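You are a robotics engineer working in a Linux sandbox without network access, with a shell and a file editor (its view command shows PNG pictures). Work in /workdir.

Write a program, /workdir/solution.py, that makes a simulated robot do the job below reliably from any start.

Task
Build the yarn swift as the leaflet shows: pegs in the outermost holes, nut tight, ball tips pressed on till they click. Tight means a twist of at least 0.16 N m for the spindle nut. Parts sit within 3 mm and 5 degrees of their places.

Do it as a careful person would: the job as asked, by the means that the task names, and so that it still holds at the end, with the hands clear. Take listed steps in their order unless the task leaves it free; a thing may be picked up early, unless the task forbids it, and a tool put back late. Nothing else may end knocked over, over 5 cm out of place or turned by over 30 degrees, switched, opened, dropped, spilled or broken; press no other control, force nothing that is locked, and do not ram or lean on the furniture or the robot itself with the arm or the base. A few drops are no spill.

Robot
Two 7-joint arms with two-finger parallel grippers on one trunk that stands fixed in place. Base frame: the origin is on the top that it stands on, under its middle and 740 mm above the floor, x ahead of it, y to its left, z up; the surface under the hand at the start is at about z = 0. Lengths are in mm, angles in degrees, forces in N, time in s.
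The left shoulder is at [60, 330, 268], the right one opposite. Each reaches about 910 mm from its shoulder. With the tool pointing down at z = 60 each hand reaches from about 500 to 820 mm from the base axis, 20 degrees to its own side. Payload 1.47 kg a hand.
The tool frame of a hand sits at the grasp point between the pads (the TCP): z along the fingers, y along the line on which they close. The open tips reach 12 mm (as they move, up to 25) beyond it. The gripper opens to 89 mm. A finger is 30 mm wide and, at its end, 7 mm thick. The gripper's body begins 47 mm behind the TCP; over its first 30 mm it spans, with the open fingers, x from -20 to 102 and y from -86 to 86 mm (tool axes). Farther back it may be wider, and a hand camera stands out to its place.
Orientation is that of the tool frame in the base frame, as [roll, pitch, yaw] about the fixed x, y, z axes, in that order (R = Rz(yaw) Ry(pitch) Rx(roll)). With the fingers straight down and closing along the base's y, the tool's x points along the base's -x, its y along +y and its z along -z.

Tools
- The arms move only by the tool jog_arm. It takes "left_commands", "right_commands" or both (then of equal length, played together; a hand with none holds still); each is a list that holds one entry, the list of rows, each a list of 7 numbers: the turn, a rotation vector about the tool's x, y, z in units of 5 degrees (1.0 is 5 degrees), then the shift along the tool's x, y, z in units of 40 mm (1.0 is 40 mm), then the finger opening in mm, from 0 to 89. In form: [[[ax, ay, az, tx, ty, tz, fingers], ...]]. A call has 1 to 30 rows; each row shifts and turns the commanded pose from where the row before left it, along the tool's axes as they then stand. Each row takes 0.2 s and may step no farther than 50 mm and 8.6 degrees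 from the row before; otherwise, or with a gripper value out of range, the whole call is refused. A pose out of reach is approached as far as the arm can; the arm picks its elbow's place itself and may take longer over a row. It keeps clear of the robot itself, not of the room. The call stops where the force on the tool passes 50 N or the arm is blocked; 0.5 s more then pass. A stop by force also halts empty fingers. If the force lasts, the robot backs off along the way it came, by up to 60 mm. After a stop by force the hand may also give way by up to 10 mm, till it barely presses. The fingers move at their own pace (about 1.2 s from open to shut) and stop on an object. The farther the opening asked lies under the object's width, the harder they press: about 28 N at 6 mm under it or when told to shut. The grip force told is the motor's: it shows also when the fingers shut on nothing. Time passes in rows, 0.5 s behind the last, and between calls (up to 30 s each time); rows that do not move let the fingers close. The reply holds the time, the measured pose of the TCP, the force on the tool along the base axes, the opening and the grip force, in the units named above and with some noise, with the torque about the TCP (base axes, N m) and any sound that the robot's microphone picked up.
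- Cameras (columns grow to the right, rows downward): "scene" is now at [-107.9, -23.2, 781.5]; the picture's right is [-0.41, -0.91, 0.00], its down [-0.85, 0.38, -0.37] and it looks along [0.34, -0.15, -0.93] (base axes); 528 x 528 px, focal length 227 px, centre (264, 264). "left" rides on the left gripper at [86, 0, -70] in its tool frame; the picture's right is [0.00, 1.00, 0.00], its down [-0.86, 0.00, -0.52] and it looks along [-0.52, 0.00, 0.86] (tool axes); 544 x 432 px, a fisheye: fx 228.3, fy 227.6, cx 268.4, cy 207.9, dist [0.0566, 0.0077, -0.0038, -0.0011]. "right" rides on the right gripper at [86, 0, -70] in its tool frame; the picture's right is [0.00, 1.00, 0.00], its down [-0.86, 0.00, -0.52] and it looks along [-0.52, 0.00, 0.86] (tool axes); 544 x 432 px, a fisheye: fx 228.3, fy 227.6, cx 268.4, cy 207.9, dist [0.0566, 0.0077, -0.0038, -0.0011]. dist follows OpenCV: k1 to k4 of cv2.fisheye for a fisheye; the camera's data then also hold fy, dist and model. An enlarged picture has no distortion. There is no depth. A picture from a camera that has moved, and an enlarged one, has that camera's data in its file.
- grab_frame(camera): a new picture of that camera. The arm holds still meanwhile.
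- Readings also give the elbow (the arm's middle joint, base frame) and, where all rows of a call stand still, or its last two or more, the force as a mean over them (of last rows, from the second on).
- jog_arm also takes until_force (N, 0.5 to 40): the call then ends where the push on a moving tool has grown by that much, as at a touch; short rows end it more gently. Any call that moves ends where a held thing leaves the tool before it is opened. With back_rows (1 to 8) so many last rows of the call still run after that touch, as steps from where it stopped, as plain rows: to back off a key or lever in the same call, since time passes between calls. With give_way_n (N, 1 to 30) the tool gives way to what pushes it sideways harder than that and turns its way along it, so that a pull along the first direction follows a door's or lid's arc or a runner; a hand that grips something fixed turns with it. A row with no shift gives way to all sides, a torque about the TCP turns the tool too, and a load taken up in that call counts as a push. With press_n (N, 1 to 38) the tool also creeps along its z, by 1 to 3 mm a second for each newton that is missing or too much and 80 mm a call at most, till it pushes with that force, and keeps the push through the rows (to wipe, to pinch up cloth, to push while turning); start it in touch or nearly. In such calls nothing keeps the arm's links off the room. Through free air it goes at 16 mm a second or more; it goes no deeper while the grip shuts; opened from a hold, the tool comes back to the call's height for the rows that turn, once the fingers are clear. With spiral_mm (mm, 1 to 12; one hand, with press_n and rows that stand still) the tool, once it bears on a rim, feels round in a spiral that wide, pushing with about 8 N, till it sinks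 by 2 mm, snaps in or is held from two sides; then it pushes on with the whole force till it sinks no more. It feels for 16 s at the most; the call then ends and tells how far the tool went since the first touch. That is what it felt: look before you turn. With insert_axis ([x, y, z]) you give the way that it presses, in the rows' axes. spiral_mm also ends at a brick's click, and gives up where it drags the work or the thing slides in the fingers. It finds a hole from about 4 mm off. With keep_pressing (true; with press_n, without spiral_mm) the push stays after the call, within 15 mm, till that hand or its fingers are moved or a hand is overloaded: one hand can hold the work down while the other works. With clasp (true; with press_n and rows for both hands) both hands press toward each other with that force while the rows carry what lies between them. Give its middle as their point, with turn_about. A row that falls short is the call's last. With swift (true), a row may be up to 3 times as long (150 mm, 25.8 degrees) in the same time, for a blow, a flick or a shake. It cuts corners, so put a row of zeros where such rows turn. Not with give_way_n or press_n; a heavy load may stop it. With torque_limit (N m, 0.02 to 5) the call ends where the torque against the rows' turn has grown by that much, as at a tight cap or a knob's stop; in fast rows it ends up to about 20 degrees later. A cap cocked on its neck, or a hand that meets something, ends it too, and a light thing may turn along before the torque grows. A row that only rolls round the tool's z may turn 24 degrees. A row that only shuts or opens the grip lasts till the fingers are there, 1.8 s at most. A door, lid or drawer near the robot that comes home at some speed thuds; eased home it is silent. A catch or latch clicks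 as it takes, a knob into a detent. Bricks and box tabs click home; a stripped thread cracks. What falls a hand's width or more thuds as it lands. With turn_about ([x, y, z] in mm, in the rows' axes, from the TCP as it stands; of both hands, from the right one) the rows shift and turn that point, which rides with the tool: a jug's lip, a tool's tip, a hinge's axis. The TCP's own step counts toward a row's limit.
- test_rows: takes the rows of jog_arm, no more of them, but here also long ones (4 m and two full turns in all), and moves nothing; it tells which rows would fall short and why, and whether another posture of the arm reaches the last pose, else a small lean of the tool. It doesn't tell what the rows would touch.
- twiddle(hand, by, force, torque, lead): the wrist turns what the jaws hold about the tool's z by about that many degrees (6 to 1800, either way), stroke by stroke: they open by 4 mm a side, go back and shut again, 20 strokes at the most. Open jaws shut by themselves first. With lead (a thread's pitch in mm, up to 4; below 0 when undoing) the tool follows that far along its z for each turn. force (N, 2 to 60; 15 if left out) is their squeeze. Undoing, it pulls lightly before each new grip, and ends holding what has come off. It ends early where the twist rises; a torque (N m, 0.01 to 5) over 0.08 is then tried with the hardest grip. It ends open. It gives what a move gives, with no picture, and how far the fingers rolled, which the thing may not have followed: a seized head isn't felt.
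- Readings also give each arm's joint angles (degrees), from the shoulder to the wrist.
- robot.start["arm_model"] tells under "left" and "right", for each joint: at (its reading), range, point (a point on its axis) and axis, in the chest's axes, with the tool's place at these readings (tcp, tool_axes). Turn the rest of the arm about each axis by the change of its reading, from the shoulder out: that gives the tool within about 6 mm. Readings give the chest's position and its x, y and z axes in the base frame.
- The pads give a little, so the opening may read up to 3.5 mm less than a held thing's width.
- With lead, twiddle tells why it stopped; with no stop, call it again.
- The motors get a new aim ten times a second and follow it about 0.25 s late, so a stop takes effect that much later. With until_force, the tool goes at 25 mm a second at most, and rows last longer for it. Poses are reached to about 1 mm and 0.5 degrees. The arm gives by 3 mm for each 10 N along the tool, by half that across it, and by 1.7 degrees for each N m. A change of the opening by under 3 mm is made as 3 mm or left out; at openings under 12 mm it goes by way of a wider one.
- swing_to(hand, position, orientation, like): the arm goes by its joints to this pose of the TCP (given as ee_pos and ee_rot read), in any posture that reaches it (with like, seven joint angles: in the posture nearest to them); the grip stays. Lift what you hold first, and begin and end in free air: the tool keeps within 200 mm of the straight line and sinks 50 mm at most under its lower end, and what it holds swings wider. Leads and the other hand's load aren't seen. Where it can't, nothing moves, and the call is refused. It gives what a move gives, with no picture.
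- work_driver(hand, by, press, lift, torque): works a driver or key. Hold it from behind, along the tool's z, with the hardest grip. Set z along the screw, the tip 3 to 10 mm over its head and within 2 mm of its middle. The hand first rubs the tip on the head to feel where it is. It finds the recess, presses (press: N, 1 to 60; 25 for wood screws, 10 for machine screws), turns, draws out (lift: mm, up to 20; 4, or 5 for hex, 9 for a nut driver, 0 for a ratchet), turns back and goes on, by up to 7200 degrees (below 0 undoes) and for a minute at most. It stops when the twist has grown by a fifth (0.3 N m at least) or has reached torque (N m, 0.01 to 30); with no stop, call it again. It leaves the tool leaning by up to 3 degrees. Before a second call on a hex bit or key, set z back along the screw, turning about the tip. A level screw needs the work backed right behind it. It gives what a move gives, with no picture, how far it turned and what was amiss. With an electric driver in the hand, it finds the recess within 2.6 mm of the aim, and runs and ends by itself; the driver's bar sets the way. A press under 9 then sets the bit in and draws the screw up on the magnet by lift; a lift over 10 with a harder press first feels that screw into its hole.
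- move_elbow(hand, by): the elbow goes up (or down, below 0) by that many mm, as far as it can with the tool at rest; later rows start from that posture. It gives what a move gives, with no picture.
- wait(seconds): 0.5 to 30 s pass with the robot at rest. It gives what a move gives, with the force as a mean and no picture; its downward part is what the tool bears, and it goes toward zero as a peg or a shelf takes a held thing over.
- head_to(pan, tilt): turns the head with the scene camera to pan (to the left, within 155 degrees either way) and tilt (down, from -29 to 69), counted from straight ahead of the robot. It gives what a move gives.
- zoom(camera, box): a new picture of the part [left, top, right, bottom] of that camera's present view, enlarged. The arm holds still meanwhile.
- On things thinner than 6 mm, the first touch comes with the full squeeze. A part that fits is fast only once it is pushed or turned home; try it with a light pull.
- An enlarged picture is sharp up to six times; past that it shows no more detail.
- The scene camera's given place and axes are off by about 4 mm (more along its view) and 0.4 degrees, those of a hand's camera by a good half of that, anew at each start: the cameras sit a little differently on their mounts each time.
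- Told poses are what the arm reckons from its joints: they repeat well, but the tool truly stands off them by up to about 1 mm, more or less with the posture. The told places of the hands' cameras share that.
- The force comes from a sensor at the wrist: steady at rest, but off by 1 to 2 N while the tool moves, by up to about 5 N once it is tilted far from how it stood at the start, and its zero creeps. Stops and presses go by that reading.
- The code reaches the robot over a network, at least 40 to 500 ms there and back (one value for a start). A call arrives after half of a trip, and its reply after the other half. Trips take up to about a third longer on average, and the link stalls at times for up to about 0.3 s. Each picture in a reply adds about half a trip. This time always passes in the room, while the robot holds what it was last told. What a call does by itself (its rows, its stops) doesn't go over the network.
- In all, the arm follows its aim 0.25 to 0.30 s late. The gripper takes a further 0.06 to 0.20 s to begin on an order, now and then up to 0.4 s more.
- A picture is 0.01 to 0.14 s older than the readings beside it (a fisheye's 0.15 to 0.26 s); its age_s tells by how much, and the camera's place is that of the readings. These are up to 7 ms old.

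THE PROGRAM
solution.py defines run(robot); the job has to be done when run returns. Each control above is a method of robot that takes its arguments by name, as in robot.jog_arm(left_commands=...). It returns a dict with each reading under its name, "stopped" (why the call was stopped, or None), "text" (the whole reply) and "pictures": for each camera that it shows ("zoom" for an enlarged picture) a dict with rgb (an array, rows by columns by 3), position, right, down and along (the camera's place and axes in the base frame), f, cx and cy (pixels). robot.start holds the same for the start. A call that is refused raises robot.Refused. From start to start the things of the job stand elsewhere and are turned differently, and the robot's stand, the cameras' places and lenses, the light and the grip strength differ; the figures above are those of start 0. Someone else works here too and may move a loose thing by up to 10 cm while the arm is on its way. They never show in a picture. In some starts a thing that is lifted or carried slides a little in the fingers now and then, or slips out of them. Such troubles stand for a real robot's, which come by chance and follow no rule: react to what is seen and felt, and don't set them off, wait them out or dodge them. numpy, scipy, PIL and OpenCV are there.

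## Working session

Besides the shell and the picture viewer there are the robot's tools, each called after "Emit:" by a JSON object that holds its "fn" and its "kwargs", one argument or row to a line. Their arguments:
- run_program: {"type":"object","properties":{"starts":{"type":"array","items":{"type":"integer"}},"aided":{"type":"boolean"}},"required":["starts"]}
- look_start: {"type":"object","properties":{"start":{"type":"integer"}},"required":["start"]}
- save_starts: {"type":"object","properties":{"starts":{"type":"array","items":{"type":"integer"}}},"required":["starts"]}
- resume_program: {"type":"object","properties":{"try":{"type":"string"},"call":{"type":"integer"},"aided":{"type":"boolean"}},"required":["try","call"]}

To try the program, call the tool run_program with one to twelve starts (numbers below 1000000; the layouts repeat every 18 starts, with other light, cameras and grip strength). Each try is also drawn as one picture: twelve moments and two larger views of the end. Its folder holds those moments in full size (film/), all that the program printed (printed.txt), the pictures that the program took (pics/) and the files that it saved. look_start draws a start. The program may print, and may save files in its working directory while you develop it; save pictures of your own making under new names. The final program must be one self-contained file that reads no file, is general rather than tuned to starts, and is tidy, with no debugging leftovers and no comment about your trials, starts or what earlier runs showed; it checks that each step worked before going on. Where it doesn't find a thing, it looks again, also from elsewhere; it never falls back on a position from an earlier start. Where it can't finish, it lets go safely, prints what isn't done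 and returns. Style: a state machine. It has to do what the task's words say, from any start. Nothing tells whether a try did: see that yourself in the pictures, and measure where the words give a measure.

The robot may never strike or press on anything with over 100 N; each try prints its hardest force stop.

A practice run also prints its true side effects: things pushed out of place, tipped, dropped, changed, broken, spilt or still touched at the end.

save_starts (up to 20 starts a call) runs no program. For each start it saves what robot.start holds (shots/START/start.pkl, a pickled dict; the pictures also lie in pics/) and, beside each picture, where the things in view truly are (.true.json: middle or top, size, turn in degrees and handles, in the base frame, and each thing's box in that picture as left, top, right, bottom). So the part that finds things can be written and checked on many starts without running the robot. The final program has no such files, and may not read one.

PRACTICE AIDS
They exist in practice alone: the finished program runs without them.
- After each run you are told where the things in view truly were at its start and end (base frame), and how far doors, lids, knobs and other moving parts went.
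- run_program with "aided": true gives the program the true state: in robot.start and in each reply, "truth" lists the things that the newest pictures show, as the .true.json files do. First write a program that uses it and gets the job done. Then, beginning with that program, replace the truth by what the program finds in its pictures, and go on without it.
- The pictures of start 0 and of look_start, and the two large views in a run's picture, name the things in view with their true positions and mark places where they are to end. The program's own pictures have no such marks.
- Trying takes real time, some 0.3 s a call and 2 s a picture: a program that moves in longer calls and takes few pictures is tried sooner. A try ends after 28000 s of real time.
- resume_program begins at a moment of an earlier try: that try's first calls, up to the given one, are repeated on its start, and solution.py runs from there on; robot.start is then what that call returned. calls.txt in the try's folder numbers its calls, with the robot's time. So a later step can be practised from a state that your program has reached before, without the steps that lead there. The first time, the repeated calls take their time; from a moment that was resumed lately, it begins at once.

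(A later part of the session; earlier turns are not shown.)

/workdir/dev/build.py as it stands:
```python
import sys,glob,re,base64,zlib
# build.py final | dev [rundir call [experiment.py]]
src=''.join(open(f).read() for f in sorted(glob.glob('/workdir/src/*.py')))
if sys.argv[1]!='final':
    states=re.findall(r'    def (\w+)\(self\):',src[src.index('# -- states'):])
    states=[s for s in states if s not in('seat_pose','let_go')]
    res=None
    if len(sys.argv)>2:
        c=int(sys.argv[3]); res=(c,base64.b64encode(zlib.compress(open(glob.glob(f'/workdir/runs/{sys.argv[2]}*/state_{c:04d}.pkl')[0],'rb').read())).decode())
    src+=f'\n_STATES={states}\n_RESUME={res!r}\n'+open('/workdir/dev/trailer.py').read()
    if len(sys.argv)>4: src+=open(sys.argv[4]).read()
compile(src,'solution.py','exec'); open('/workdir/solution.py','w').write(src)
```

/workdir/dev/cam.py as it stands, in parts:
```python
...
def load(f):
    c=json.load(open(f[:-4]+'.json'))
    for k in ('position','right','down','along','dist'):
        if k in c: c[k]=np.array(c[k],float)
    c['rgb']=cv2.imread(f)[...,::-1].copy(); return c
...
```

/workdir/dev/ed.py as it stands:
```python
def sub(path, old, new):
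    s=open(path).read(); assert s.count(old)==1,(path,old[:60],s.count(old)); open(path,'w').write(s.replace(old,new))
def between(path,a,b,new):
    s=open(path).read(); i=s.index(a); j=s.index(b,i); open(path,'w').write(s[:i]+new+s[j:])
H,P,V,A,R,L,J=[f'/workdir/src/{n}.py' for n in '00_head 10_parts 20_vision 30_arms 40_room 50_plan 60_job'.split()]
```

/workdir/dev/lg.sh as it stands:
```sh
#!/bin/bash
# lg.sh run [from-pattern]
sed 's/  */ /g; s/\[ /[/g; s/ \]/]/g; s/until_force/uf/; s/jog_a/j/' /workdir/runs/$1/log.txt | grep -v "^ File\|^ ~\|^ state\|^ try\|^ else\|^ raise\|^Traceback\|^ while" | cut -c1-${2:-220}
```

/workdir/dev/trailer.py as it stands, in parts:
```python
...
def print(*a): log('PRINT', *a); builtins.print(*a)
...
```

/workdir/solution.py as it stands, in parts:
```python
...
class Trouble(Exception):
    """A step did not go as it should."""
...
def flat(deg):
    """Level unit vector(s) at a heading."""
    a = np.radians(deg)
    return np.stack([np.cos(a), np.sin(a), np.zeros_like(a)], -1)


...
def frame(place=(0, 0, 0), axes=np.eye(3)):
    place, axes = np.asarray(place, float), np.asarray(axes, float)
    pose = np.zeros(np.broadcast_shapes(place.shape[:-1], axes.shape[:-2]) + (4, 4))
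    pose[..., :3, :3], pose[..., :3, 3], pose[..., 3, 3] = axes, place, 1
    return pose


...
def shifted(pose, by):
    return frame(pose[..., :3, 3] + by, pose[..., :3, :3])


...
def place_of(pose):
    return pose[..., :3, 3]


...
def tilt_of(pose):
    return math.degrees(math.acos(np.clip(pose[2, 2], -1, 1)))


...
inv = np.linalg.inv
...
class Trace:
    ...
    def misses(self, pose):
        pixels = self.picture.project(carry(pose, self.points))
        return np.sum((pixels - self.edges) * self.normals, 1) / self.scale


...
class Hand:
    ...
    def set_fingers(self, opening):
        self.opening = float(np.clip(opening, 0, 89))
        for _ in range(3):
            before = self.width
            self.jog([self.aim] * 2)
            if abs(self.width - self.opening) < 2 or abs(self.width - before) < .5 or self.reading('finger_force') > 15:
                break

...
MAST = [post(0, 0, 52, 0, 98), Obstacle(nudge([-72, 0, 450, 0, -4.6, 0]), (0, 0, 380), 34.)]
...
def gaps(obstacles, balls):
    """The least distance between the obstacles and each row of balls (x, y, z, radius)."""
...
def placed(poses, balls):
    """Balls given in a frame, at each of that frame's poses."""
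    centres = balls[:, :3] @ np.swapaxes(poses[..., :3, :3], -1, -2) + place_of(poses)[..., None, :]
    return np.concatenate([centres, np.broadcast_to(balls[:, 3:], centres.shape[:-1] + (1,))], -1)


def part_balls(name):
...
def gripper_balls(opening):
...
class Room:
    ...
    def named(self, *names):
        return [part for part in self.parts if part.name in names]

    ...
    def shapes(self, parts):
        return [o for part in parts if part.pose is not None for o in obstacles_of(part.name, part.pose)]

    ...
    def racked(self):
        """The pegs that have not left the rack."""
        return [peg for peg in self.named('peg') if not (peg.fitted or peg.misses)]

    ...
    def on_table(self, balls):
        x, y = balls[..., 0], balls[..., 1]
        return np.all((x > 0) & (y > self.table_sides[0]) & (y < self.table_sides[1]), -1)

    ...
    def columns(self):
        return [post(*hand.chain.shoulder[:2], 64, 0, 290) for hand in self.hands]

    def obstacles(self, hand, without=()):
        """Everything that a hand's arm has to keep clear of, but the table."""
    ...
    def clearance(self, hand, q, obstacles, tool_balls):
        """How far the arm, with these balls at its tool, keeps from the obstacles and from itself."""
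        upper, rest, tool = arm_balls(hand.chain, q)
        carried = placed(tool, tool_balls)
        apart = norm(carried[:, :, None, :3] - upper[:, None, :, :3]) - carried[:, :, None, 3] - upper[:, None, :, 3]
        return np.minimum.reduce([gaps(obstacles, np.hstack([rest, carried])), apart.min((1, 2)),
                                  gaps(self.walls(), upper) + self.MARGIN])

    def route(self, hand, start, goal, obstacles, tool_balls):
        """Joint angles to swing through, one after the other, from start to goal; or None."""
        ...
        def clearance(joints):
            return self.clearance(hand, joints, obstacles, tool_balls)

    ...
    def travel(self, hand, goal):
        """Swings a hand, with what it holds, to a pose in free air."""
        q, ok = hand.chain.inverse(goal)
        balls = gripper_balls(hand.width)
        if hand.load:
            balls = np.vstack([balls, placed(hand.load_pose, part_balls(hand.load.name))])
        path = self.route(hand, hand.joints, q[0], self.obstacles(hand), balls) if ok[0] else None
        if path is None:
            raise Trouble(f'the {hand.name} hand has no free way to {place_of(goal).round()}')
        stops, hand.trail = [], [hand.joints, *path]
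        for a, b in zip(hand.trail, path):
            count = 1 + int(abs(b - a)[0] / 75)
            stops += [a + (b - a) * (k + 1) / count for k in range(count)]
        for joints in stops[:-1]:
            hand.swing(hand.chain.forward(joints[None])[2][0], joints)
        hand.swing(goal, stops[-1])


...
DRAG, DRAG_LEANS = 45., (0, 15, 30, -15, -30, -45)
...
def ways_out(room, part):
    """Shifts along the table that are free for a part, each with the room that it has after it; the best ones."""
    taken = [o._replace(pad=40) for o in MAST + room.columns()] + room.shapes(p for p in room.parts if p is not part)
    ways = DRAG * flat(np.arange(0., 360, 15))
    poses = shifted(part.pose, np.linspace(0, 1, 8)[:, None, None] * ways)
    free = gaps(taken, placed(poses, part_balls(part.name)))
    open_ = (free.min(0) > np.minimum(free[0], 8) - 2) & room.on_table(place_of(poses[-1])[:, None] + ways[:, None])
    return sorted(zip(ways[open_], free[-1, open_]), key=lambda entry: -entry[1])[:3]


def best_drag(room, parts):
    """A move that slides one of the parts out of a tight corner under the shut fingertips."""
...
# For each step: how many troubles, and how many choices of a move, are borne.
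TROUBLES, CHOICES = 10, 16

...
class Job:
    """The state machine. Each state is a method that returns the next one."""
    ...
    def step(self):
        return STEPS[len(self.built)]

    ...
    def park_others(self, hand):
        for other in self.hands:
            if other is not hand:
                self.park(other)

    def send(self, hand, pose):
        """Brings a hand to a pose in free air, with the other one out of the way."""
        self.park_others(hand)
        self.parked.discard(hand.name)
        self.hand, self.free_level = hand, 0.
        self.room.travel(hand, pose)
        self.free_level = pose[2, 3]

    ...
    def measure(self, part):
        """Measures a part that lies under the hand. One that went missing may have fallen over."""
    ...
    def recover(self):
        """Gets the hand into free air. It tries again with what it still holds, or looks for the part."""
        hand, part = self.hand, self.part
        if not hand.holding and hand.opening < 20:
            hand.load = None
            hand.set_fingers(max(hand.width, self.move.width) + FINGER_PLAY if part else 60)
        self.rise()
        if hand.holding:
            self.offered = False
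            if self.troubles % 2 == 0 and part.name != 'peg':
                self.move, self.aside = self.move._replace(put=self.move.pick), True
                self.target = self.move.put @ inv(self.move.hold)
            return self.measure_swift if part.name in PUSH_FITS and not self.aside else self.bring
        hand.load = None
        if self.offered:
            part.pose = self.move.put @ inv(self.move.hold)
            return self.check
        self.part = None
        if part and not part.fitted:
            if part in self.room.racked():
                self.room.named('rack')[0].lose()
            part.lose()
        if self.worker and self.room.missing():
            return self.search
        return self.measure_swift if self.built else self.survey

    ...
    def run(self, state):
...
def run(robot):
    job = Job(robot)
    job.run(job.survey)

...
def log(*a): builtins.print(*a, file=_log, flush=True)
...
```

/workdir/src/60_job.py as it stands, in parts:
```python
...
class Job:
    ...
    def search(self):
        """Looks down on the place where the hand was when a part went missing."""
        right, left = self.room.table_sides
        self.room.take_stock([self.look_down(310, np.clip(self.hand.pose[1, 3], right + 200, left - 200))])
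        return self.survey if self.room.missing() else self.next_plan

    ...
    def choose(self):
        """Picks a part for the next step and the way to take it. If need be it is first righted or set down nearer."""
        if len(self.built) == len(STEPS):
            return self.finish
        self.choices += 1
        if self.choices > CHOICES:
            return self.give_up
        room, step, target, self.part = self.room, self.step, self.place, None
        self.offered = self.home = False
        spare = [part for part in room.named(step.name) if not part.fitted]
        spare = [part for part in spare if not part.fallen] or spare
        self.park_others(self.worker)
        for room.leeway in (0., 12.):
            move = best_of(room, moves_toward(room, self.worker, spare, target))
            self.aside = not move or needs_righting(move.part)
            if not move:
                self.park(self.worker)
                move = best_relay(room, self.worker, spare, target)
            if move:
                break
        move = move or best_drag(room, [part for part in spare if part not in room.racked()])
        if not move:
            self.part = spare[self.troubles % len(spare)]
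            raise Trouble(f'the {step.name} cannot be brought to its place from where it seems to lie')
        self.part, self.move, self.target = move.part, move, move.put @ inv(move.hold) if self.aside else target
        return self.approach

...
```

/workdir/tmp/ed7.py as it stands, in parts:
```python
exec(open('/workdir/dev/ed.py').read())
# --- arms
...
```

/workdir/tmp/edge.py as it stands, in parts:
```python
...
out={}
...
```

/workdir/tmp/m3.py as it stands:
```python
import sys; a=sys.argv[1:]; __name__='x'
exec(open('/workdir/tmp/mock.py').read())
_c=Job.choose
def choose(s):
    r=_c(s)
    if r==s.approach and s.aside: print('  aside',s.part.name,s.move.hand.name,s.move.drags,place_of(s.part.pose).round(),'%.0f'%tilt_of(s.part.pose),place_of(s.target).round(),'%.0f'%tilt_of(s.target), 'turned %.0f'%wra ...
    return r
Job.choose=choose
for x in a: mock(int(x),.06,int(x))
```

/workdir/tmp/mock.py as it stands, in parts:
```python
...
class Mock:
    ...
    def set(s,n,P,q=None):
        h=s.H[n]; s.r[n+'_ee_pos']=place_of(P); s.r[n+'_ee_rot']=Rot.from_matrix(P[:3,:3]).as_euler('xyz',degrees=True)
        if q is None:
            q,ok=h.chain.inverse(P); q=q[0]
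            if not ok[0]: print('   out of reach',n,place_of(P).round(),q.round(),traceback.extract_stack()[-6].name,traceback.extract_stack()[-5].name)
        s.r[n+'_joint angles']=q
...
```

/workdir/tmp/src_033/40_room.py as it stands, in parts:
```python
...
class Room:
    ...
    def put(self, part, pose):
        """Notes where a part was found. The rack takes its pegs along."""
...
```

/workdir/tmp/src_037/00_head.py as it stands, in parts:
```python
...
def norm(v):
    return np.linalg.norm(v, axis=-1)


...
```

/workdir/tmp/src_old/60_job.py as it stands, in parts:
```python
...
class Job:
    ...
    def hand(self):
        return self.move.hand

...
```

```bash
cd /workdir && python3 - <<'E'
exec(open('/workdir/dev/ed.py').read())
sub(J,"""        move = move or best_drag(room, [part for part in spare if part not in room.racked()])
""","""        if not move and self.troubles:
            move = best_drag(room, [part for part in spare if part not in room.racked()])
""")
sub(L,'''    """Shifts along the table that are free for a part, each with the room that it has after it; the best ones."""''','''    """The best free shifts along the table for a cornered part, each with the room that it has after it."""''')
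sub(L,'''    open_ = (free.min(0) > np.minimum(free[0], 8) - 2) & room.on_table(place_of(poses[-1])[:, None] + ways[:, None])
''','''    open_ = (free[0] < 50) & (free.min(0) > np.minimum(free[0], 8) - 2)
    open_ &= room.on_table(place_of(part.pose) + 2 * ways[:, None])
''')
sub(R,'''        balls = gripper_balls(hand.width)
        if hand.load:
            balls = np.vstack([balls, placed(hand.load_pose, part_balls(hand.load.name))])
        path = self.route(hand, hand.joints, q[0], self.obstacles(hand), balls) if ok[0] else None
''','''        obstacles, balls = self.obstacles(hand), gripper_balls(hand.width)
        free = ok[0] and self.clearance(hand, q, obstacles, balls)[0] > -5
        if hand.load:
            balls = np.vstack([balls, placed(hand.load_pose, part_balls(hand.load.name))])
        path = self.route(hand, hand.joints, q[0], obstacles, balls) if free else None
''')
E
cat > tmp/e.py <<'E'


def _run(robot):
    import random
    random.seed(int(robot.start['pictures']['scene']['rgb'].sum()))
    job = Job(robot); done = set()
    def once(tag, p):
        key = (tag, len(job.built))
        if key in done: return False
        done.add(key); return random.random() < p
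    _enter = Job.enter
    def enter(s, height):
        e = flat(random.uniform(0, 360)) * random.choice([0, .7, 1.4, 2.2]); log('EXP error', e)
        s.move = s.move._replace(put=shifted(s.move.put, e))
        try: _enter(s, height)
        finally: s.move = s.move._replace(put=shifted(s.move.put, -e))
        if s.part.name != 'foot' and once('release', .25):
            log('EXP release'); s.hand.set_fingers(s.move.width + 12); raise Trouble('released')
    Job.enter = enter
    _choose = Job.choose
    def choose(s):
        n = len(s.built)
        if n == 10:
            if once('ball', 1):
                m = force_drag(s, s.room.named('ball')[:1])
                if m: return m
            if s.part and s.part.name == 'ball':
                s.part.misses.append(s.part.pose); s.measure(s.part); log('EXP ball at', place_of(s.part.pose), tilt_of(s.part.pose))
            return None
        if n in (1, 2, 3, 4, 7) and once('drag', .3):
            m = force_drag(s, [p for p in s.room.named(s.step.name) if not p.fitted][:1])
            if m: return m
        return _choose(s)
    Job.choose = choose
    def force_drag(s, parts):
        global ways_out
        w0 = ways_out
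        def w(room, part):
            taken = [o._replace(pad=40) for o in MAST + room.columns()] + room.shapes(p for p in room.parts if p is not part)
            ways = DRAG * flat(np.arange(0., 360, 15))
            free = gaps(taken, placed(shifted(part.pose, np.linspace(0, 1, 8)[:, None, None] * ways), part_balls(part.name)))
            ok = (free.min(0) > 10) & room.on_table(place_of(part.pose) + 2 * ways[:, None])
            return sorted(zip(ways[ok], free[-1, ok]), key=lambda e: -e[1])[:3]
        ways_out = w; s.park_others(s.worker); m = best_drag(s.room, parts); ways_out = w0
        if not m: return None
        s.offered = s.home = False; s.aside = True; s.part, s.move, s.target = m.part, m, m.put @ inv(m.hold)
        log('EXP drag', m.part.name, place_of(m.part.pose), place_of(s.target)); return s.approach
    _bring = Job.bring
    def bring(s):
        if len(s.built) == 8 and once('peg', .7):
            at = place_of(s.move.pick) + (place_of(s.move.put) - place_of(s.move.pick)) * random.uniform(.2, .8)
            try: s.send(s.hand, frame((*at[:2], 190), s.move.put[:3, :3]))
            except Trouble: pass
            log('EXP peg let go'); s.hand.set_fingers(40); raise Trouble('released')
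        return _bring(s)
    Job.bring = bring
    job.run(job.survey)
E
python3 dev/build.py dev && cat tmp/e.py >> solution.py && python3 -c "compile(open('/workdir/solution.py').read(),'s','exec')" && python3 tmp/m3.py 7 11 | grep -v "out of reach"
```

```text
the spacer has left the fingers
the lower arm is not in the fingers as it was taken
the spindle is not where it was
the upper arm is not in the fingers as it was taken
the peg is not in the fingers as it was taken
the ball cannot be brought to its place from where it seems to lie
   tossed ball 145
  aside ball right False [ 162. -721.   22.] 145 [ 163. -725.   17.] 112 turned -5
  aside ball right False [ 163. -725.   17.] 112 [ 161. -596.   17.] 112 turned -5
  aside ball right False [ 161. -596.   17.] 112 [ 153. -599.    3.] 17 turned -5
The yarn swift is built.
7 7 built 16 calls 710
  aside washer left False [  75. -188.    0.] 0 [120.  30.  -0.] 0 turned 0
  aside nut left False [  15. -168.    0.] 0 [120.  30.  -0.] 0 turned 0
the peg is not in the fingers as it was taken
the peg is not in the fingers as it was taken
   tight goal -18 left [111. 266. 221.] bring
the left hand has no free way to [111. 266. 221.]
   tight goal -18 left [111. 265. 221.] bring
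the left hand has no free way to [111. 265. 221.]
the left hand has no free way to [ 85. 311. 221.]
the left hand has no free way to [ 70. 378. 221.]
   tight goal -81 left [ 75. 432. 221.] bring
the left hand has no free way to [ 75. 432. 221.]
the left hand has no free way to [ 78. 440. 221.]
the left hand has no free way to [ 79. 444. 221.]
   tight goal -66 left [ 76. 435. 221.] bring
the left hand has no free way to [ 76. 435. 221.]
Not done: peg, ball, ball, ball, ball
11 11 built 11 calls 475
```

```bash
cd /workdir && python3 - <<'E'
exec(open('/workdir/dev/ed.py').read())
sub(J,"if self.troubles % 2 == 0 and part.name != 'peg':","if self.troubles % (6 if part.name == 'peg' else 2) == 0:")
sub(J,"TROUBLES, CHOICES = 10, 16","TROUBLES, CHOICES = 12, 18")
E
python3 dev/build.py dev && cat tmp/e.py >> solution.py && python3 -c "compile(open('/workdir/solution.py').read(),'s','exec')"; df -h /workdir | tail -1
```

```text
/dev/vda        252G  2.3G   79G   3% /
```

Emit:
{"fn": "run_program", "kwargs": {
  "starts": [66,67,68,69,70,71,72,73,74,75,54,64]
}}

```text
start 66: the program ran to its end; ended at 923 s after 455 calls; force stops 0; side effects: none; picture: runs/039_start66/film.png
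truly, at the start (base frame, mm): 
truly, at the end (base frame, mm): swift base middle [261.0, -127.0, 58.0], turned -159.0 degrees; cross foot middle [261.0, -127.0, 11.0], turned 111.0 degrees; spacer column middle [261.0, -128.0, 42.0], turned 10.0 degrees; bearing ring middle [262.0, -127.0, 92.0], turned 47.0 degrees; bearing ring middle [261.0, -127.0, 66.0], turned 51.0 degrees; swift arm middle [261.0, -128.0, 79.0], turned 16.0 degrees; swift arm middle [262.0, -127.0, 79.0], turned 106.0 degrees; yarn peg middle [54.0, -488.0, 64.0], turned -103.0 degrees; yarn peg middle [70.0, -183.0, 130.0], turned 64.0 degrees; yarn peg middle [452.0, -72.0, 130.0], turned -15.0 degrees; yarn peg middle [366.0, -245.0, 11.0], turned 66.0 degrees; spindle nut middle [261.0, -127.0, 105.0], turned 158.0 degrees; ball tip middle [64.0, -607.0, 12.0], turned 14.0 degrees; ball tip middle [147.0, -587.0, 12.0], turned 9.0 degrees; ball tip middle [332.0, -575.0, 12.0], turned -39.0 degrees; ball tip middle [418.0, -602.0, 12.0], turned -15.0 degrees
the foot is not where it was seen
the right hand was stopped: stopped in row 6 (right hand): the held thing left the tool; the commanded pose is now the measured one
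released

start 67: the program ran to its end; ended at 995 s after 463 calls; force stops 1, the hardest at 50 N; side effects: none; picture: runs/039_start67/film.png
truly, at the start (base frame, mm): 
truly, at the end (base frame, mm): swift base middle [267.0, 243.0, 58.0], turned -68.0 degrees; cross foot middle [266.0, 243.0, 11.0], turned 22.0 degrees; spacer column middle [266.0, 243.0, 42.0], turned -63.0 degrees; bearing ring middle [267.0, 242.0, 92.0], turned 144.0 degrees; bearing ring middle [266.0, 243.0, 66.0], turned -3.0 degrees; swift arm middle [266.0, 242.0, 79.0], turned -66.0 degrees; swift arm middle [267.0, 242.0, 79.0], turned 24.0 degrees; yarn peg middle [129.0, -68.0, 64.0], turned -82.0 degrees; yarn peg middle [184.0, -61.0, 64.0], turned -82.0 degrees; yarn peg middle [186.0, 424.0, 130.0], turned 24.0 degrees; yarn peg middle [348.0, 60.0, 130.0], turned -64.0 degrees; spindle nut middle [267.0, 243.0, 105.0], turned -103.0 degrees; ball tip middle [58.0, -69.0, 12.0], turned 28.0 degrees; ball tip middle [152.0, -180.0, 12.0], turned 11.0 degrees; ball tip middle [207.0, -137.0, 12.0], turned -12.0 degrees; ball tip middle [292.0, -151.0, 12.0], turned 39.0 degrees
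the foot is not where it was seen
released
released
the left hand was stopped: stopped in row 4 (left hand): the force on the tool passed its limit at 50 N (the readings are from after the stop); the commanded pose is now the measured one

start 68: the program ran to its end; ended at 849 s after 464 calls; force stops 0; side effects: none; picture: runs/039_start68/film.png
truly, at the start (base frame, mm): 
truly, at the end (base frame, mm): swift base middle [283.0, 275.0, 58.0], turned -59.0 degrees; cross foot middle [282.0, 275.0, 11.0], turned -149.0 degrees; spacer column middle [283.0, 275.0, 42.0], turned -46.0 degrees; bearing ring middle [283.0, 275.0, 92.0], turned -37.0 degrees; bearing ring middle [283.0, 275.0, 66.0], turned -46.0 degrees; swift arm middle [283.0, 275.0, 79.0], turned -57.0 degrees; swift arm middle [283.0, 274.0, 79.0], turned 33.0 degrees; yarn peg middle [143.0, 47.0, 64.0], turned -85.0 degrees; yarn peg middle [174.0, 442.0, 130.0], turned 18.0 degrees; yarn peg middle [392.0, 108.0, 130.0], turned -70.0 degrees; yarn peg middle [355.0, 2.0, 11.0], turned -64.0 degrees; spindle nut middle [283.0, 275.0, 105.0], turned -173.0 degrees; ball tip middle [83.0, -59.0, 12.0], turned 8.0 degrees; ball tip middle [158.0, -125.0, 12.0], turned 26.0 degrees; ball tip middle [313.0, -35.0, 12.0], turned 32.0 degrees; ball tip middle [257.0, -30.0, 12.0], turned -33.0 degrees
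the left arm was stopped: stopped (left hand): the held thing left the tool; the commanded pose is now the measured one
released
released
released
released

start 69: the program ran to its end; ended at 805 s after 435 calls; force stops 0; side effects: none; picture: runs/039_start69/film.png
truly, at the start (base frame, mm): 
truly, at the end (base frame, mm): swift base middle [268.0, -394.0, 58.0], turned -65.0 degrees; cross foot middle [268.0, -394.0, 11.0], turned 25.0 degrees; spacer column middle [268.0, -394.0, 42.0], turned -37.0 degrees; bearing ring middle [268.0, -395.0, 92.0], turned 14.0 degrees; bearing ring middle [268.0, -394.0, 66.0], turned -62.0 degrees; swift arm middle [269.0, -395.0, 79.0], turned -62.0 degrees; swift arm middle [269.0, -395.0, 79.0], turned 28.0 degrees; yarn peg middle [115.0, -577.0, 64.0], turned -90.0 degrees; yarn peg middle [174.0, -220.0, 130.0], turned 28.0 degrees; yarn peg middle [364.0, -570.0, 130.0], turned -77.0 degrees; yarn peg middle [237.0, -738.0, 11.0], turned 9.0 degrees; spindle nut middle [268.0, -394.0, 105.0], turned 90.0 degrees; ball tip middle [25.0, -570.0, 12.0], turned 11.0 degrees; ball tip middle [192.0, -707.0, 12.0], turned 143.0 degrees; ball tip middle [119.0, -696.0, 12.0], turned -6.0 degrees; ball tip middle [433.0, -730.0, 12.0], turned -38.0 degrees
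released
released

start 70: the program ran to its end; ended at 912 s after 526 calls; force stops 0; side effects: none; picture: runs/039_start70/film.png
truly, at the start (base frame, mm): 
truly, at the end (base frame, mm): swift base middle [278.0, -227.0, 58.0], turned -109.0 degrees; cross foot middle [278.0, -227.0, 11.0], turned -19.0 degrees; spacer column middle [278.0, -227.0, 42.0], turned -40.0 degrees; bearing ring middle [278.0, -226.0, 92.0], turned 33.0 degrees; bearing ring middle [278.0, -226.0, 66.0], turned 20.0 degrees; swift arm middle [278.0, -226.0, 79.0], turned 68.0 degrees; swift arm middle [278.0, -226.0, 79.0], turned -22.0 degrees; yarn peg middle [205.0, -514.0, 64.0], turned -81.0 degrees; yarn peg middle [205.0, -411.0, 130.0], turned -67.0 degrees; yarn peg middle [351.0, -40.0, 130.0], turned -7.0 degrees; yarn peg middle [331.0, -302.0, 11.0], turned -133.0 degrees; spindle nut middle [278.0, -227.0, 105.0], turned 20.0 degrees; ball tip middle [73.0, -587.0, 12.0], turned -21.0 degrees; ball tip middle [121.0, -592.0, 12.0], turned -11.0 degrees; ball tip middle [187.0, -589.0, 12.0], turned 8.0 degrees; ball tip middle [352.0, -592.0, 13.0], turned 7.0 degrees
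released
the right hand was stopped: stopped in row 4 (right hand): the held thing left the tool; the commanded pose is now the measured one
released
the ball is not where it was seen

start 71: the program ran to its end; ended at 895 s after 479 calls; force stops 0; side effects: none; picture: runs/039_start71/film.png
truly, at the start (base frame, mm): 
truly, at the end (base frame, mm): swift base middle [305.0, 202.0, 58.0], turned -56.0 degrees; cross foot middle [305.0, 202.0, 11.0], turned 34.0 degrees; spacer column middle [305.0, 202.0, 42.0], turned -78.0 degrees; bearing ring middle [305.0, 201.0, 92.0], turned -66.0 degrees; bearing ring middle [305.0, 202.0, 66.0], turned -48.0 degrees; swift arm middle [305.0, 201.0, 79.0], turned -57.0 degrees; swift arm middle [305.0, 201.0, 79.0], turned 33.0 degrees; yarn peg middle [411.0, 31.0, 131.0], turned -41.0 degrees; yarn peg middle [196.0, 368.0, 130.0], turned 45.0 degrees; yarn peg middle [300.0, -17.0, 64.0], turned -69.0 degrees; yarn peg middle [351.0, 3.0, 64.0], turned -69.0 degrees; spindle nut middle [305.0, 202.0, 105.0], turned 36.0 degrees; ball tip middle [97.0, -95.0, 12.0], turned 22.0 degrees; ball tip middle [43.0, -89.0, 12.0], turned 15.0 degrees; ball tip middle [211.0, -164.0, 12.0], turned 31.0 degrees; ball tip middle [291.0, -141.0, 13.0], turned 35.0 degrees
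released
the right hand has no free way to [  -8. -176.  113.]

start 72: the program ran to its end; ended at 918 s after 435 calls; force stops 0; side effects: none; picture: runs/039_start72/film.png
truly, at the start (base frame, mm): 
truly, at the end (base frame, mm): swift base middle [271.0, -219.0, 58.0], turned -21.0 degrees; cross foot middle [271.0, -219.0, 11.0], turned 69.0 degrees; spacer column middle [271.0, -219.0, 42.0], turned -57.0 degrees; bearing ring middle [272.0, -219.0, 92.0], turned 2.0 degrees; swift arm middle [272.0, -218.0, 79.0], turned -23.0 degrees; swift arm middle [272.0, -219.0, 79.0], turned 67.0 degrees; yarn peg middle [58.0, -463.0, 64.0], turned -100.0 degrees; yarn peg middle [89.0, -140.0, 130.0], turned 53.0 degrees; yarn peg middle [456.0, -297.0, 130.0], turned -83.0 degrees; yarn peg middle [304.0, -422.0, 58.0], turned -46.0 degrees; spindle nut middle [271.0, -219.0, 105.0], turned 134.0 degrees; ball tip middle [51.0, -611.0, 12.0], turned 34.0 degrees; ball tip middle [128.0, -624.0, 12.0], turned 16.0 degrees; ball tip middle [187.0, -569.0, 13.0], turned 30.0 degrees; ball tip middle [282.0, -567.0, 12.0], turned -9.0 degrees; peg block middle [139.0, -478.0, 11.0], turned -100.0 degrees
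released
released

start 73: the program ran to its end; ended at 770 s after 425 calls; force stops 0; side effects: none; picture: runs/039_start73/film.png
truly, at the start (base frame, mm): 
truly, at the end (base frame, mm): swift base middle [272.0, 362.0, 58.0], turned -30.0 degrees; cross foot middle [272.0, 362.0, 11.0], turned -119.0 degrees; spacer column middle [271.0, 362.0, 42.0], turned 19.0 degrees; bearing ring middle [272.0, 362.0, 92.0], turned -124.0 degrees; bearing ring middle [272.0, 362.0, 66.0], turned 21.0 degrees; swift arm middle [272.0, 362.0, 79.0], turned -34.0 degrees; swift arm middle [273.0, 362.0, 79.0], turned 56.0 degrees; yarn peg middle [182.0, -8.0, 64.0], turned -84.0 degrees; yarn peg middle [237.0, -2.0, 64.0], turned -84.0 degrees; yarn peg middle [438.0, 252.0, 130.0], turned -34.0 degrees; yarn peg middle [108.0, 475.0, 131.0], turned 40.0 degrees; spindle nut middle [272.0, 362.0, 105.0], turned 113.0 degrees; ball tip middle [83.0, -10.0, 12.0], turned 14.0 degrees; ball tip middle [109.0, -91.0, 12.0], turned 15.0 degrees; ball tip middle [225.0, -74.0, 12.0], turned -16.0 degrees; ball tip middle [383.0, -94.0, 13.0], turned -1.0 degrees
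released

start 74: the program ran to its end; ended at 836 s after 452 calls; force stops 0; side effects: none; picture: runs/039_start74/film.png
truly, at the start (base frame, mm): 
truly, at the end (base frame, mm): swift base middle [309.0, -268.0, 58.0], turned -128.0 degrees; cross foot middle [309.0, -268.0, 11.0], turned 142.0 degrees; spacer column middle [309.0, -268.0, 42.0], turned -28.0 degrees; bearing ring middle [309.0, -268.0, 66.0], turned 19.0 degrees; bearing ring middle [309.0, -268.0, 92.0], turned -43.0 degrees; swift arm middle [310.0, -268.0, 79.0], turned 54.0 degrees; swift arm middle [310.0, -267.0, 79.0], turned -36.0 degrees; yarn peg middle [101.0, -518.0, 64.0], turned -81.0 degrees; yarn peg middle [191.0, -428.0, 130.0], turned -52.0 degrees; yarn peg middle [428.0, -107.0, 130.0], turned -7.0 degrees; yarn peg middle [299.0, -412.0, 58.0], turned -16.0 degrees; spindle nut middle [309.0, -268.0, 105.0], turned 119.0 degrees; ball tip middle [4.0, -589.0, 12.0], turned -1.0 degrees; ball tip middle [277.0, -582.0, 12.0], turned 7.0 degrees; ball tip middle [206.0, -735.0, 12.0], turned 8.0 degrees; ball tip middle [379.0, -678.0, 12.0], turned 25.0 degrees
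released
released
released

start 75: the program ran to its end; ended at 812 s after 414 calls; force stops 0; side effects: none; picture: runs/039_start75/film.png
truly, at the start (base frame, mm): 
truly, at the end (base frame, mm): swift base middle [297.0, 360.0, 58.0], turned -48.0 degrees; cross foot middle [297.0, 360.0, 11.0], turned 42.0 degrees; spacer column middle [297.0, 360.0, 42.0], turned -51.0 degrees; bearing ring middle [298.0, 360.0, 92.0], turned -88.0 degrees; bearing ring middle [297.0, 360.0, 66.0], turned -69.0 degrees; swift arm middle [298.0, 360.0, 79.0], turned -37.0 degrees; swift arm middle [298.0, 359.0, 79.0], turned 53.0 degrees; yarn peg middle [457.0, 240.0, 130.0], turned -5.0 degrees; yarn peg middle [138.0, 480.0, 130.0], turned 54.0 degrees; yarn peg middle [220.0, 80.0, 64.0], turned -76.0 degrees; yarn peg middle [273.0, 94.0, 64.0], turned -76.0 degrees; spindle nut middle [297.0, 360.0, 105.0], turned 104.0 degrees; ball tip middle [194.0, -34.0, 12.0], turned -5.0 degrees; ball tip middle [274.0, -39.0, 13.0], turned -56.0 degrees; ball tip middle [82.0, -95.0, 12.0], turned 13.0 degrees; ball tip middle [384.0, -90.0, 12.0], turned 21.0 degrees
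the fingers did not close on the spacer

start 54: the program ran to its end; ended at 799 s after 464 calls; force stops 0; side effects: none; picture: runs/039_start54/film.png
truly, at the start (base frame, mm): 
truly, at the end (base frame, mm): swift base middle [293.0, -223.0, 58.0], turned -25.0 degrees; cross foot middle [293.0, -223.0, 11.0], turned 65.0 degrees; spacer column middle [293.0, -223.0, 42.0], turned -50.0 degrees; bearing ring middle [293.0, -223.0, 66.0], turned 20.0 degrees; bearing ring middle [293.0, -223.0, 92.0], turned -3.0 degrees; swift arm middle [293.0, -223.0, 79.0], turned -28.0 degrees; swift arm middle [294.0, -224.0, 79.0], turned 62.0 degrees; yarn peg middle [58.0, -463.0, 64.0], turned -100.0 degrees; yarn peg middle [117.0, -130.0, 130.0], turned 47.0 degrees; yarn peg middle [469.0, -318.0, 130.0], turned -88.0 degrees; yarn peg middle [351.0, -312.0, 22.0], turned -7.0 degrees; spindle nut middle [293.0, -223.0, 105.0], turned 129.0 degrees; ball tip middle [51.0, -611.0, 12.0], turned 34.0 degrees; ball tip middle [128.0, -624.0, 12.0], turned 16.0 degrees; ball tip middle [158.0, -557.0, 12.0], turned 13.0 degrees; ball tip middle [290.0, -586.0, 13.0], turned 20.0 degrees
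the right hand was stopped: stopped in row 4 (right hand): the held thing left the tool; the commanded pose is now the measured one
the fingers did not close on the spacer
released
released

start 64: the program ran to its end; ended at 963 s after 503 calls; force stops 0; side effects: none; picture: runs/039_start64/film.png
truly, at the start (base frame, mm): 
truly, at the end (base frame, mm): swift base middle [316.0, 208.0, 58.0], turned -142.0 degrees; cross foot middle [316.0, 208.0, 11.0], turned -52.0 degrees; spacer column middle [316.0, 208.0, 42.0], turned -69.0 degrees; bearing ring middle [317.0, 208.0, 92.0], turned 33.0 degrees; bearing ring middle [316.0, 208.0, 66.0], turned -86.0 degrees; swift arm middle [317.0, 208.0, 79.0], turned 36.0 degrees; swift arm middle [317.0, 208.0, 79.0], turned -54.0 degrees; yarn peg middle [204.0, -34.0, 64.0], turned -87.0 degrees; yarn peg middle [478.0, 326.0, 130.0], turned -24.0 degrees; yarn peg middle [155.0, 91.0, 130.0], turned -99.0 degrees; yarn peg middle [433.0, 183.0, 58.0], turned -39.0 degrees; spindle nut middle [316.0, 208.0, 105.0], turned 56.0 degrees; ball tip middle [128.0, -93.0, 12.0], turned 22.0 degrees; ball tip middle [169.0, -201.0, 12.0], turned 0.0 degrees; ball tip middle [229.0, -155.0, 13.0], turned 12.0 degrees; ball tip middle [273.0, -107.0, 12.0], turned 13.0 degrees
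the foot is not where it was seen
released
released
```

```bash
cd /workdir && cat > tmp/wr.py <<'E'
import re,glob,sys,numpy as np
for r in sorted(glob.glob('runs/'+sys.argv[1]+'_start*')):
    t=open(r+'/log.txt').read(); out=[]
    for b in t.split('STATE ')[1:]:
        head=b.split('\n')[0]; name=head.split(' ',5)[-1]
        w=len(re.findall(r'jog_a [lr] 17  ',b))
        if head.startswith('thread_on'):
            e=re.search(r'EXP error \[(.*?)\]',b); e=np.linalg.norm(np.array(e.group(1).split(),float)) if e else 0
            out.append(f'| {name[:5]} e{e:.1f} w{w}'+'!'*('TROUBLE' in b))
        if head.startswith('slide_home'): out.append(f's{w}'+'!'*('TROUBLE' in b))
        if head.startswith('check') and int(head.split()[4])<7:
            m=re.search(r'locate sup (\S+) .* d \[(.*?)\]',b); out.append('(%s %.1f)'%(m.group(1)[1:] if m.group(1)[0]=='0' else 1,np.linalg.norm(np.array(m.group(2).split(),float))))
        if head.startswith('retake'):
            m=re.search(r'retake sup (\S+) .* d \[(.*?)\]',b); out.append('R[%s %.1f]'%(m.group(1),10+float(m.group(2).split()[2])))
    print(r[-2:],*out)
E
python3 tmp/wr.py 039; for s in 66 67 68 69 70 71 72 73 74 75 54 64; do echo == $s; dev/lg.sh 039_start$s 150 | grep -v "fit_rest\|^PRINT" | awk '/^STATE drag/{print; f=1} f&&/uf.: 15/{print} f&&/ fit /{print; f=0} /EXP (drag|ball)/{print}'; done; grep -h check_camera runs/039*/log.txt | awk '{print $5}' | sort | head -3
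```

```text
54 | foot e2.2 w0 s0 (.91 3.0) | space e2.2 w1! (1 1.6) R[0.73 0.7] (.98 0.1) | washe e1.4 w1 s0 (1 1.2) | lower e0.7 w0 s0 (1 0.4) | upper e2.2 w0 s1 (1 0.6) | washe e0.0 w1 s0 (.93 0.4) | nut e1.4 w0
64 | foot e2.1 w1 s5 (.98 3.1) | space e2.2 w1 s0 (.98 1.3) | washe e2.2 w1! (.96 1.1) R[0.70 0.6] (.93 0.4) | lower e2.2 w1 s1 (1 1.3) | upper e2.2 w0 s2 (1 1.9) | washe e0.0 w0 s0 (.97 0.4) | nut e1.3 w1
66 | foot e2.2 w0 s0 (1 1.7) | space e2.2 w0 s0 (.86 1.1) | washe e1.4 w0 s0 (.94 0.7) | lower e2.2 w0 s1 (.92 1.4) | upper e1.4 w0 s0 (1 0.4) | washe e1.4 w0 s0 (.95 0.4) | nut e0.7 w1
67 | foot e1.4 w1 s0 (1 1.8) | space e2.2 w1 s0 (.99 2.8) | washe e0.0 w0! (.90 0.1) R[0.70 1.5] (.90 0.1) | lower e0.7 w0 s0 (1 0.4) | upper e0.0 w0 s0 (.94 0.9) | washe e2.1 w1! (.99 1.2) R[0.68 0.2] (.96 0.1) | nut e0.7 w0
68 | foot e2.2 w1 s4 (1 2.5) | space e1.4 w0! (1 0.1) R[0.82 0.7] (1 0.1) | washe e0.7 w1 s0 (.96 1.2) | lower e2.2 w1 s2 (1 1.7) | upper e2.2 w1! (1 0.7) R[0.96 2.0] (1 0.1) | washe e2.2 w1! (.87 2.3) R[0.72 0.1] (.86 0.2) | nut e2.2 w5
69 | foot e2.2 w0 s1 (1 2.6) | space e0.7 w0 s0 (.90 0.3) | washe e2.2 w1 s0 (.98 2.1) | lower e2.2 w1 s1 (1 0.1) | upper e1.4 w1 s0 (1 0.6) | washe e0.0 w1! (.95 0.7) R[0.74 -0.3] (.96 0.1) | nut e1.4 w1
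70 | foot e0.7 w0 s0 (1 0.5) | space e1.4 w1 s0 (1 1.1) | washe e0.0 w0 s0 (.97 0.8) | lower e0.7 w1 s0 (1 0.8) | upper e2.2 w2 s0 (1 2.0) | washe e0.8 w1! (.99 0.7) R[0.79 -0.2] (.99 0.5) | nut e0.0 w1
71 | foot e2.2 w0 s0 (1 2.1) | space e0.7 w0 s0 (.88 1.1) | washe e0.0 w0! (1 0.1) R[0.76 1.3] (1 0.0) | lower e0.0 w0 s0 (1 0.6) | upper e1.4 w1 s2 (.99 1.9) | washe e2.2 w1 s0 (.96 0.9) | nut e0.7 w0
72 | foot e2.2 w0 s1 (.89 1.8) | space e1.4 w1 s0 (.99 1.6) | washe e2.2 w1 s0 (1 1.5) | lower e2.2 w1 s0 (1 1.5) | upper e1.4 w0! (1 0.6) R[0.95 1.9] (1 0.3) | washe e0.7 w0 s0 (.98 0.1) | nut e1.4 w0
73 | foot e2.2 w1 s1 (1 1.8) | space e0.0 w0 s0 (1 0.8) | washe e2.2 w1 s0 (1 1.7) | lower e2.2 w1 s1 (1 1.8) | upper e1.4 w0 s0 (1 1.0) | washe e0.7 w0! (.99 0.1) R[0.81 -0.6] (.99 0.0) | nut e0.0 w0
74 | foot e2.2 w0 s1 (1 0.6) | space e1.4 w0! (.98 0.4) R[0.81 0.5] (.97 0.1) | washe e2.2 w1 s0 (1 2.6) | lower e0.0 w0 s0 (1 0.2) | upper e0.0 w0! (1 0.9) R[0.96 1.6] (1 0.7) | washe e1.4 w1 s1 (1 0.8) | nut e2.2 w2
75 | foot e0.7 w0 s1 (.93 2.4) | space e1.4 w0 s0 (.93 1.3) | washe e2.2 w1 s0 (.96 2.0) | lower e1.4 w0 s1 (1 0.6) | upper e0.7 w0 s0 (1 0.7) | washe e0.0 w0 s0 (.99 0.8) | nut e0.7 w1
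== 66
EXP drag nut [8.8 -607.6 0.] [8.7 -652.6 0.]
STATE drag call 257 built 7 nut
 263 459s j r 11 {'uf': 15} [8.6 -651.8 39.8] [179.9 0.1 -150.1] F [-0.1 2.5 6.2] T [0 -5 1] w 0.0 18.4
 fit 67 fitted sup 0.92 n 152 at [8.2 -650.3 0.] d [-0.5 2.3 0.] [0. 0. 0.]
EXP drag ball [390.2 -573.6 0.] [422. -605.5 0.]
STATE drag call 446 built 10 ball
 452 917s j r 12 {'uf': 15} [421.3 -605.4 47.8] [-179.9 0.2 0.1] F [-2.8 2.3 5.5] T [-2 -11 0] w 0.0 18.3
 fit 141 fitted sup 0.92 n 64 at [417.7 -601.9 0.] d [-0. -0. 0.] [0. 0. 0.]
EXP ball at [417.7 -601.9 0.] 0.0
== 67
EXP drag ball [288.1 -147.1 0.] [319.9 -178.9 0.]
STATE drag call 446 built 10 ball
 452 970s j l 12 {'uf': 15} [295.6 -151.9 47.2] [179.8 0.1 -120.] F [0.2 0.6 0.6] T [-12 -7 0] w 0.0 20.1 stops so far: 1, the hardest at 50 N stopped
 fit 91 measure_swift sup 0.43 n 299 at [266. 242.5 70.] d [-0.4 -0. 0.] [0. 0. 0.4]
== 68
== 69
EXP drag washer [246.2 -784. 0.] [285.2 -806.5 0.]
STATE drag call 104 built 3 washer
 110 190s j r 11 {'uf': 15} [284.8 -807.9 31.9] [180. 0. -119.8] F [-1.4 0.8 4.] T [1 -2 1] w 0.0 22.1
 fit 29 fitted sup 0.92 n 150 at [284.6 -807.3 0.] d [-0.7 -0.9 0.] [0. 0. 0.]
EXP drag ball [413.1 -693.6 0.] [435.6 -732.5 0.]
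STATE drag call 426 built 10 ball
 432 800s j r 12 {'uf': 15} [435.2 -732.6 47.1] [-180. -0.1 0.] F [-1.8 3.3 4.9] T [-9 -2 -2] w 0.0 21.8
 fit 134 fitted sup 0.73 n 64 at [432.9 -729.2 0.] d [-0. -0. 0.] [0. 0. 0.]
EXP ball at [432.9 -729.2 0.] 0.0
== 70
EXP drag washer [255.7 -684. 0.] [278.2 -723. 0.]
STATE drag call 106 built 3 washer
 112 184s j r 12 {'uf': 15} [278.8 -722.4 32.5] [-179.8 -0.1 -119.9] F [-0.3 1.3 4.3] T [4 7 1] w 0.0 22.1
 fit 29 fitted sup 0.93 n 150 at [278. -721.8 0.] d [-0.2 1.2 0.] [0. 0. 0.]
EXP drag ball [343.9 -575.5 0.] [355.6 -619. 0.]
STATE drag call 511 built 10 ball
 517 894s j r 12 {'uf': 15} [356.3 -619.5 45.1] [180. 0.2 -0.3] F [0. 0.8 0.] T [-12 -2 0] w 0.0 22.9
 fit 248 fitted sup 0.09 n 64 at [343.2 -616.5 0.] d [-12.4 2.5 0.] [0. 0. 0.]
== 71
EXP drag washer [277. -202.1 0.] [299.5 -241. 0.]
STATE drag call 103 built 3 washer
 109 194s j l 12 {'uf': 15} [299. -241.3 32.3] [-179.9 0. -119.9] F [-0.2 0.8 3.4] T [1 3 1] w 0.0 21.3
 fit 29 fitted sup 0.96 n 151 at [299. -240.5 0.] d [-0.5 0.6 0.] [0. 0. 0.]
EXP drag lower arm [217.4 579.1 0.] [217.4 624.1 0.]
EXP drag nut [-8.8 -175.3 0.] [34.7 -163.7 0.]
EXP drag ball [263.9 -130.6 0.] [307.4 -142.2 0.]
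STATE drag call 470 built 10 ball
 476 890s j l 12 {'uf': 15} [307.1 -142.1 45.2] [-180. 0. -120.1] F [1.1 0.3 2.8] T [-15 4 0] w 0.0 15.0
 fit 191 fitted sup 0.84 n 64 at [290.9 -139.4 0.] d [-0. 0. 0.] [0. 0. 0.]
EXP ball at [290.9 -139.4 0.] 0.0
== 72
EXP drag spacer [347. -567.6 0.] [392. -567.6 0.]
STATE drag call 73 built 2 spacer
 79 164s j r 11 {'uf': 15} [392.1 -567.4 64.1] [180. 0.1 -0.1] F [-2.4 0.1 5.6] T [0 6 -1] w 0.0 22.2
 fit 23 fitted sup 0.93 n 181 at [389.6 -566.7 0.] d [-2.4 0.9 0.] [0. 0. 0.]
EXP drag lower arm [214.9 154.8 0.] [171.4 166.4 0.]
EXP drag nut [145. -730.4 0.] [156.6 -773.9 0.]
STATE drag call 229 built 7 nut
 235 428s j r 12 {'uf': 15} [156.7 -774.8 39.2] [-179.9 0.1 -135.1] F [0.6 2. 4.6] T [4 10 -1] w 0.0 22.3
 fit 63 fitted sup 0.88 n 152 at [156.4 -773.1 0.] d [-0.2 0.8 0.] [0. 0. 0.]
EXP drag ball [157.5 -557.7 0.] [196.5 -580.2 0.]
STATE drag call 426 built 10 ball
 432 912s j r 12 {'uf': 15} [196.6 -579.8 45.2] [179.9 0.2 -119.8] F [0. 0.1 -0.2] T [0 2 1] w 0.0 19.8
 fit 137 fitted sup 0.86 n 64 at [186.4 -567.3 0.] d [0. 0. 0.] [0. 0. 0.]
EXP ball at [186.4 -567.3 0.] 0.0
== 73
EXP drag spacer [340. -156.3 0.] [371.8 -188.1 0.]
STATE drag call 76 built 2 spacer
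 82 149s j l 12 {'uf': 15} [371.4 -188.4 64.1] [179.9 0. -104.8] F [-1.4 1.4 4.3] T [2 2 0] w 0.0 19.4
 fit 23 fitted sup 0.99 n 158 at [369.2 -185.5 0.] d [-2.6 2.6 0.] [0. 0. 0.]
EXP drag ball [385.2 -64.2 0.] [385.2 -109.2 0.]
STATE drag call 416 built 10 ball
 422 764s j l 11 {'uf': 15} [385.8 -109.9 45.2] [180. 0.2 0.1] F [-0.4 -0.3 -0.1] T [2 -3 2] w 0.0 19.5
 fit 132 fitted sup 0.89 n 64 at [381.7 -92.6 0.] d [-0. -0. 0.] [0. 0. 0.]
EXP ball at [381.7 -92.6 0.] 0.0
== 74
EXP drag washer [261.8 -762.2 0.] [300.8 -784.7 0.]
STATE drag call 104 built 3 washer
 110 186s j r 11 {'uf': 15} [300.4 -785.7 32.6] [179.8 -0.1 -120.] F [-1.1 0.2 4.] T [7 1 3] w 0.0 20.0
 fit 32 fitted sup 0.94 n 151 at [299.3 -785.2 0.] d [-1.5 -0.4 0.] [0. 0. 0.]
EXP drag lower arm [318.8 -60.6 0.] [363.8 -60.6 0.]
STATE drag call 141 built 4 lower arm
 147 247s j r 11 {'uf': 15} [412.2 -55.5 42.4] [179.9 0. 0.2] F [-2.7 0.1 5.2] T [-3 6 3] w 0.0 20.0
 fit 40 fitted sup 0.84 n 252 at [361.1 -59.1 3.] d [-2.6 1.7 3.] [0. 0. -0.1]
EXP drag nut [77.1 -805.8 0.] [45.3 -837.6 0.]
STATE drag call 240 built 7 nut
 246 386s j r 12 {'uf': 15} [45.8 -837.6 39.5] [180. 0.1 -135.1] F [0. 1.9 4.6] T [6 -2 1] w 0.0 20.0
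 fit 66 fitted sup 0.86 n 153 at [45.9 -837.1 0.] d [0.6 0.5 0.] [0. 0. 0.]
EXP drag ball [350.2 -649.3 0.] [382. -681.1 0.]
STATE drag call 443 built 10 ball
 449 830s j r 12 {'uf': 15} [380.7 -681.2 47.6] [-179.9 0.2 -0.1] F [-2.7 1.9 5.6] T [11 -1 0] w 0.0 20.0
 fit 140 fitted sup 0.89 n 64 at [378.5 -677.9 0.] d [0. -0. 0.] [0. 0. 0.]
EXP ball at [378.5 -677.9 0.] 0.0
== 75
EXP drag ball [245.6 -36.9 0.] [290.6 -36.9 0.]
STATE drag call 405 built 10 ball
 411 807s j l 12 {'uf': 15} [290.9 -36.1 44.6] [179.9 0.1 -104.9] F [0.4 0.2 0.6] T [-6 6 -2] w 0.0 22.1
 fit 157 fitted sup 0.89 n 64 at [272.8 -38.9 0.] d [0. -0. 0.] [0. 0. 0.]
EXP ball at [272.8 -38.9 0.] 0.0
== 54
EXP drag washer [226.4 -663.8 0.] [258.2 -695.6 0.]
STATE drag call 150 built 3 washer
 156 236s j r 11 {'uf': 15} [257.9 -696.6 32.] [-180. 0. -120.] F [-1.4 1.2 4.2] T [-8 -4 -1] w 0.0 22.4
 fit 67 fitted sup 0.91 n 151 at [101.8 -673.3 0.] d [4.4 0.7 0.] [0. 0. 0.]
EXP drag ball [278.1 -567.3 0.] [300.6 -606.3 0.]
STATE drag call 455 built 10 ball
 461 794s j r 12 {'uf': 15} [301. -606.3 45.8] [-179.8 0.1 0.] F [0.1 0.1 -0.2] T [-1 1 -1] w 0.0 21.0
EXP ball at [279.2 -584.3 17.3] 112.0
== 64
EXP drag foot [173.8 651.7 0.] [173.8 696.7 0.]
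STATE drag call 45 built 1 foot
 51 105s j l 11 {'uf': 15} [224.2 697.5 46.4] [179.9 0. 15.2] F [0.2 -2.7 6.5] T [-1 1 2] w 0.0 22.4
 fit 16 fitted sup 0.05 n 310 at [182.4 681.7 -1.7] d [8.2 -15.2 -1.7] [0. 0. 1.2]
EXP drag spacer [336.9 -275.4 0.] [381.9 -275.4 0.]
STATE drag call 106 built 2 spacer
 112 219s j l 12 {'uf': 15} [381.5 -275.8 64.2] [-179.9 0. -120.1] F [-1.8 -0.3 3.6] T [-2 0 0] w 0.0 21.6
 fit 29 fitted sup 0.97 n 181 at [379. -275.2 0.] d [-2.9 0.2 0.] [0. 0. 0.]
EXP drag ball [209.4 -136.1 0.] [241.2 -167.9 0.]
STATE drag call 494 built 10 ball
 500 957s j l 12 {'uf': 15} [241. -168.1 44.5] [-180. 0.1 -120.] F [-0.6 0.3 -0.6] T [-3 -8 0] w 0.0 21.5
 fit 141 fitted sup 0.83 n 64 at [228.7 -152.7 0.] d [-0. 0. 0.] [0. 0. 0.]
EXP ball at [228.7 -152.7 0.] 0.0
0.90
0.91
0.92
```

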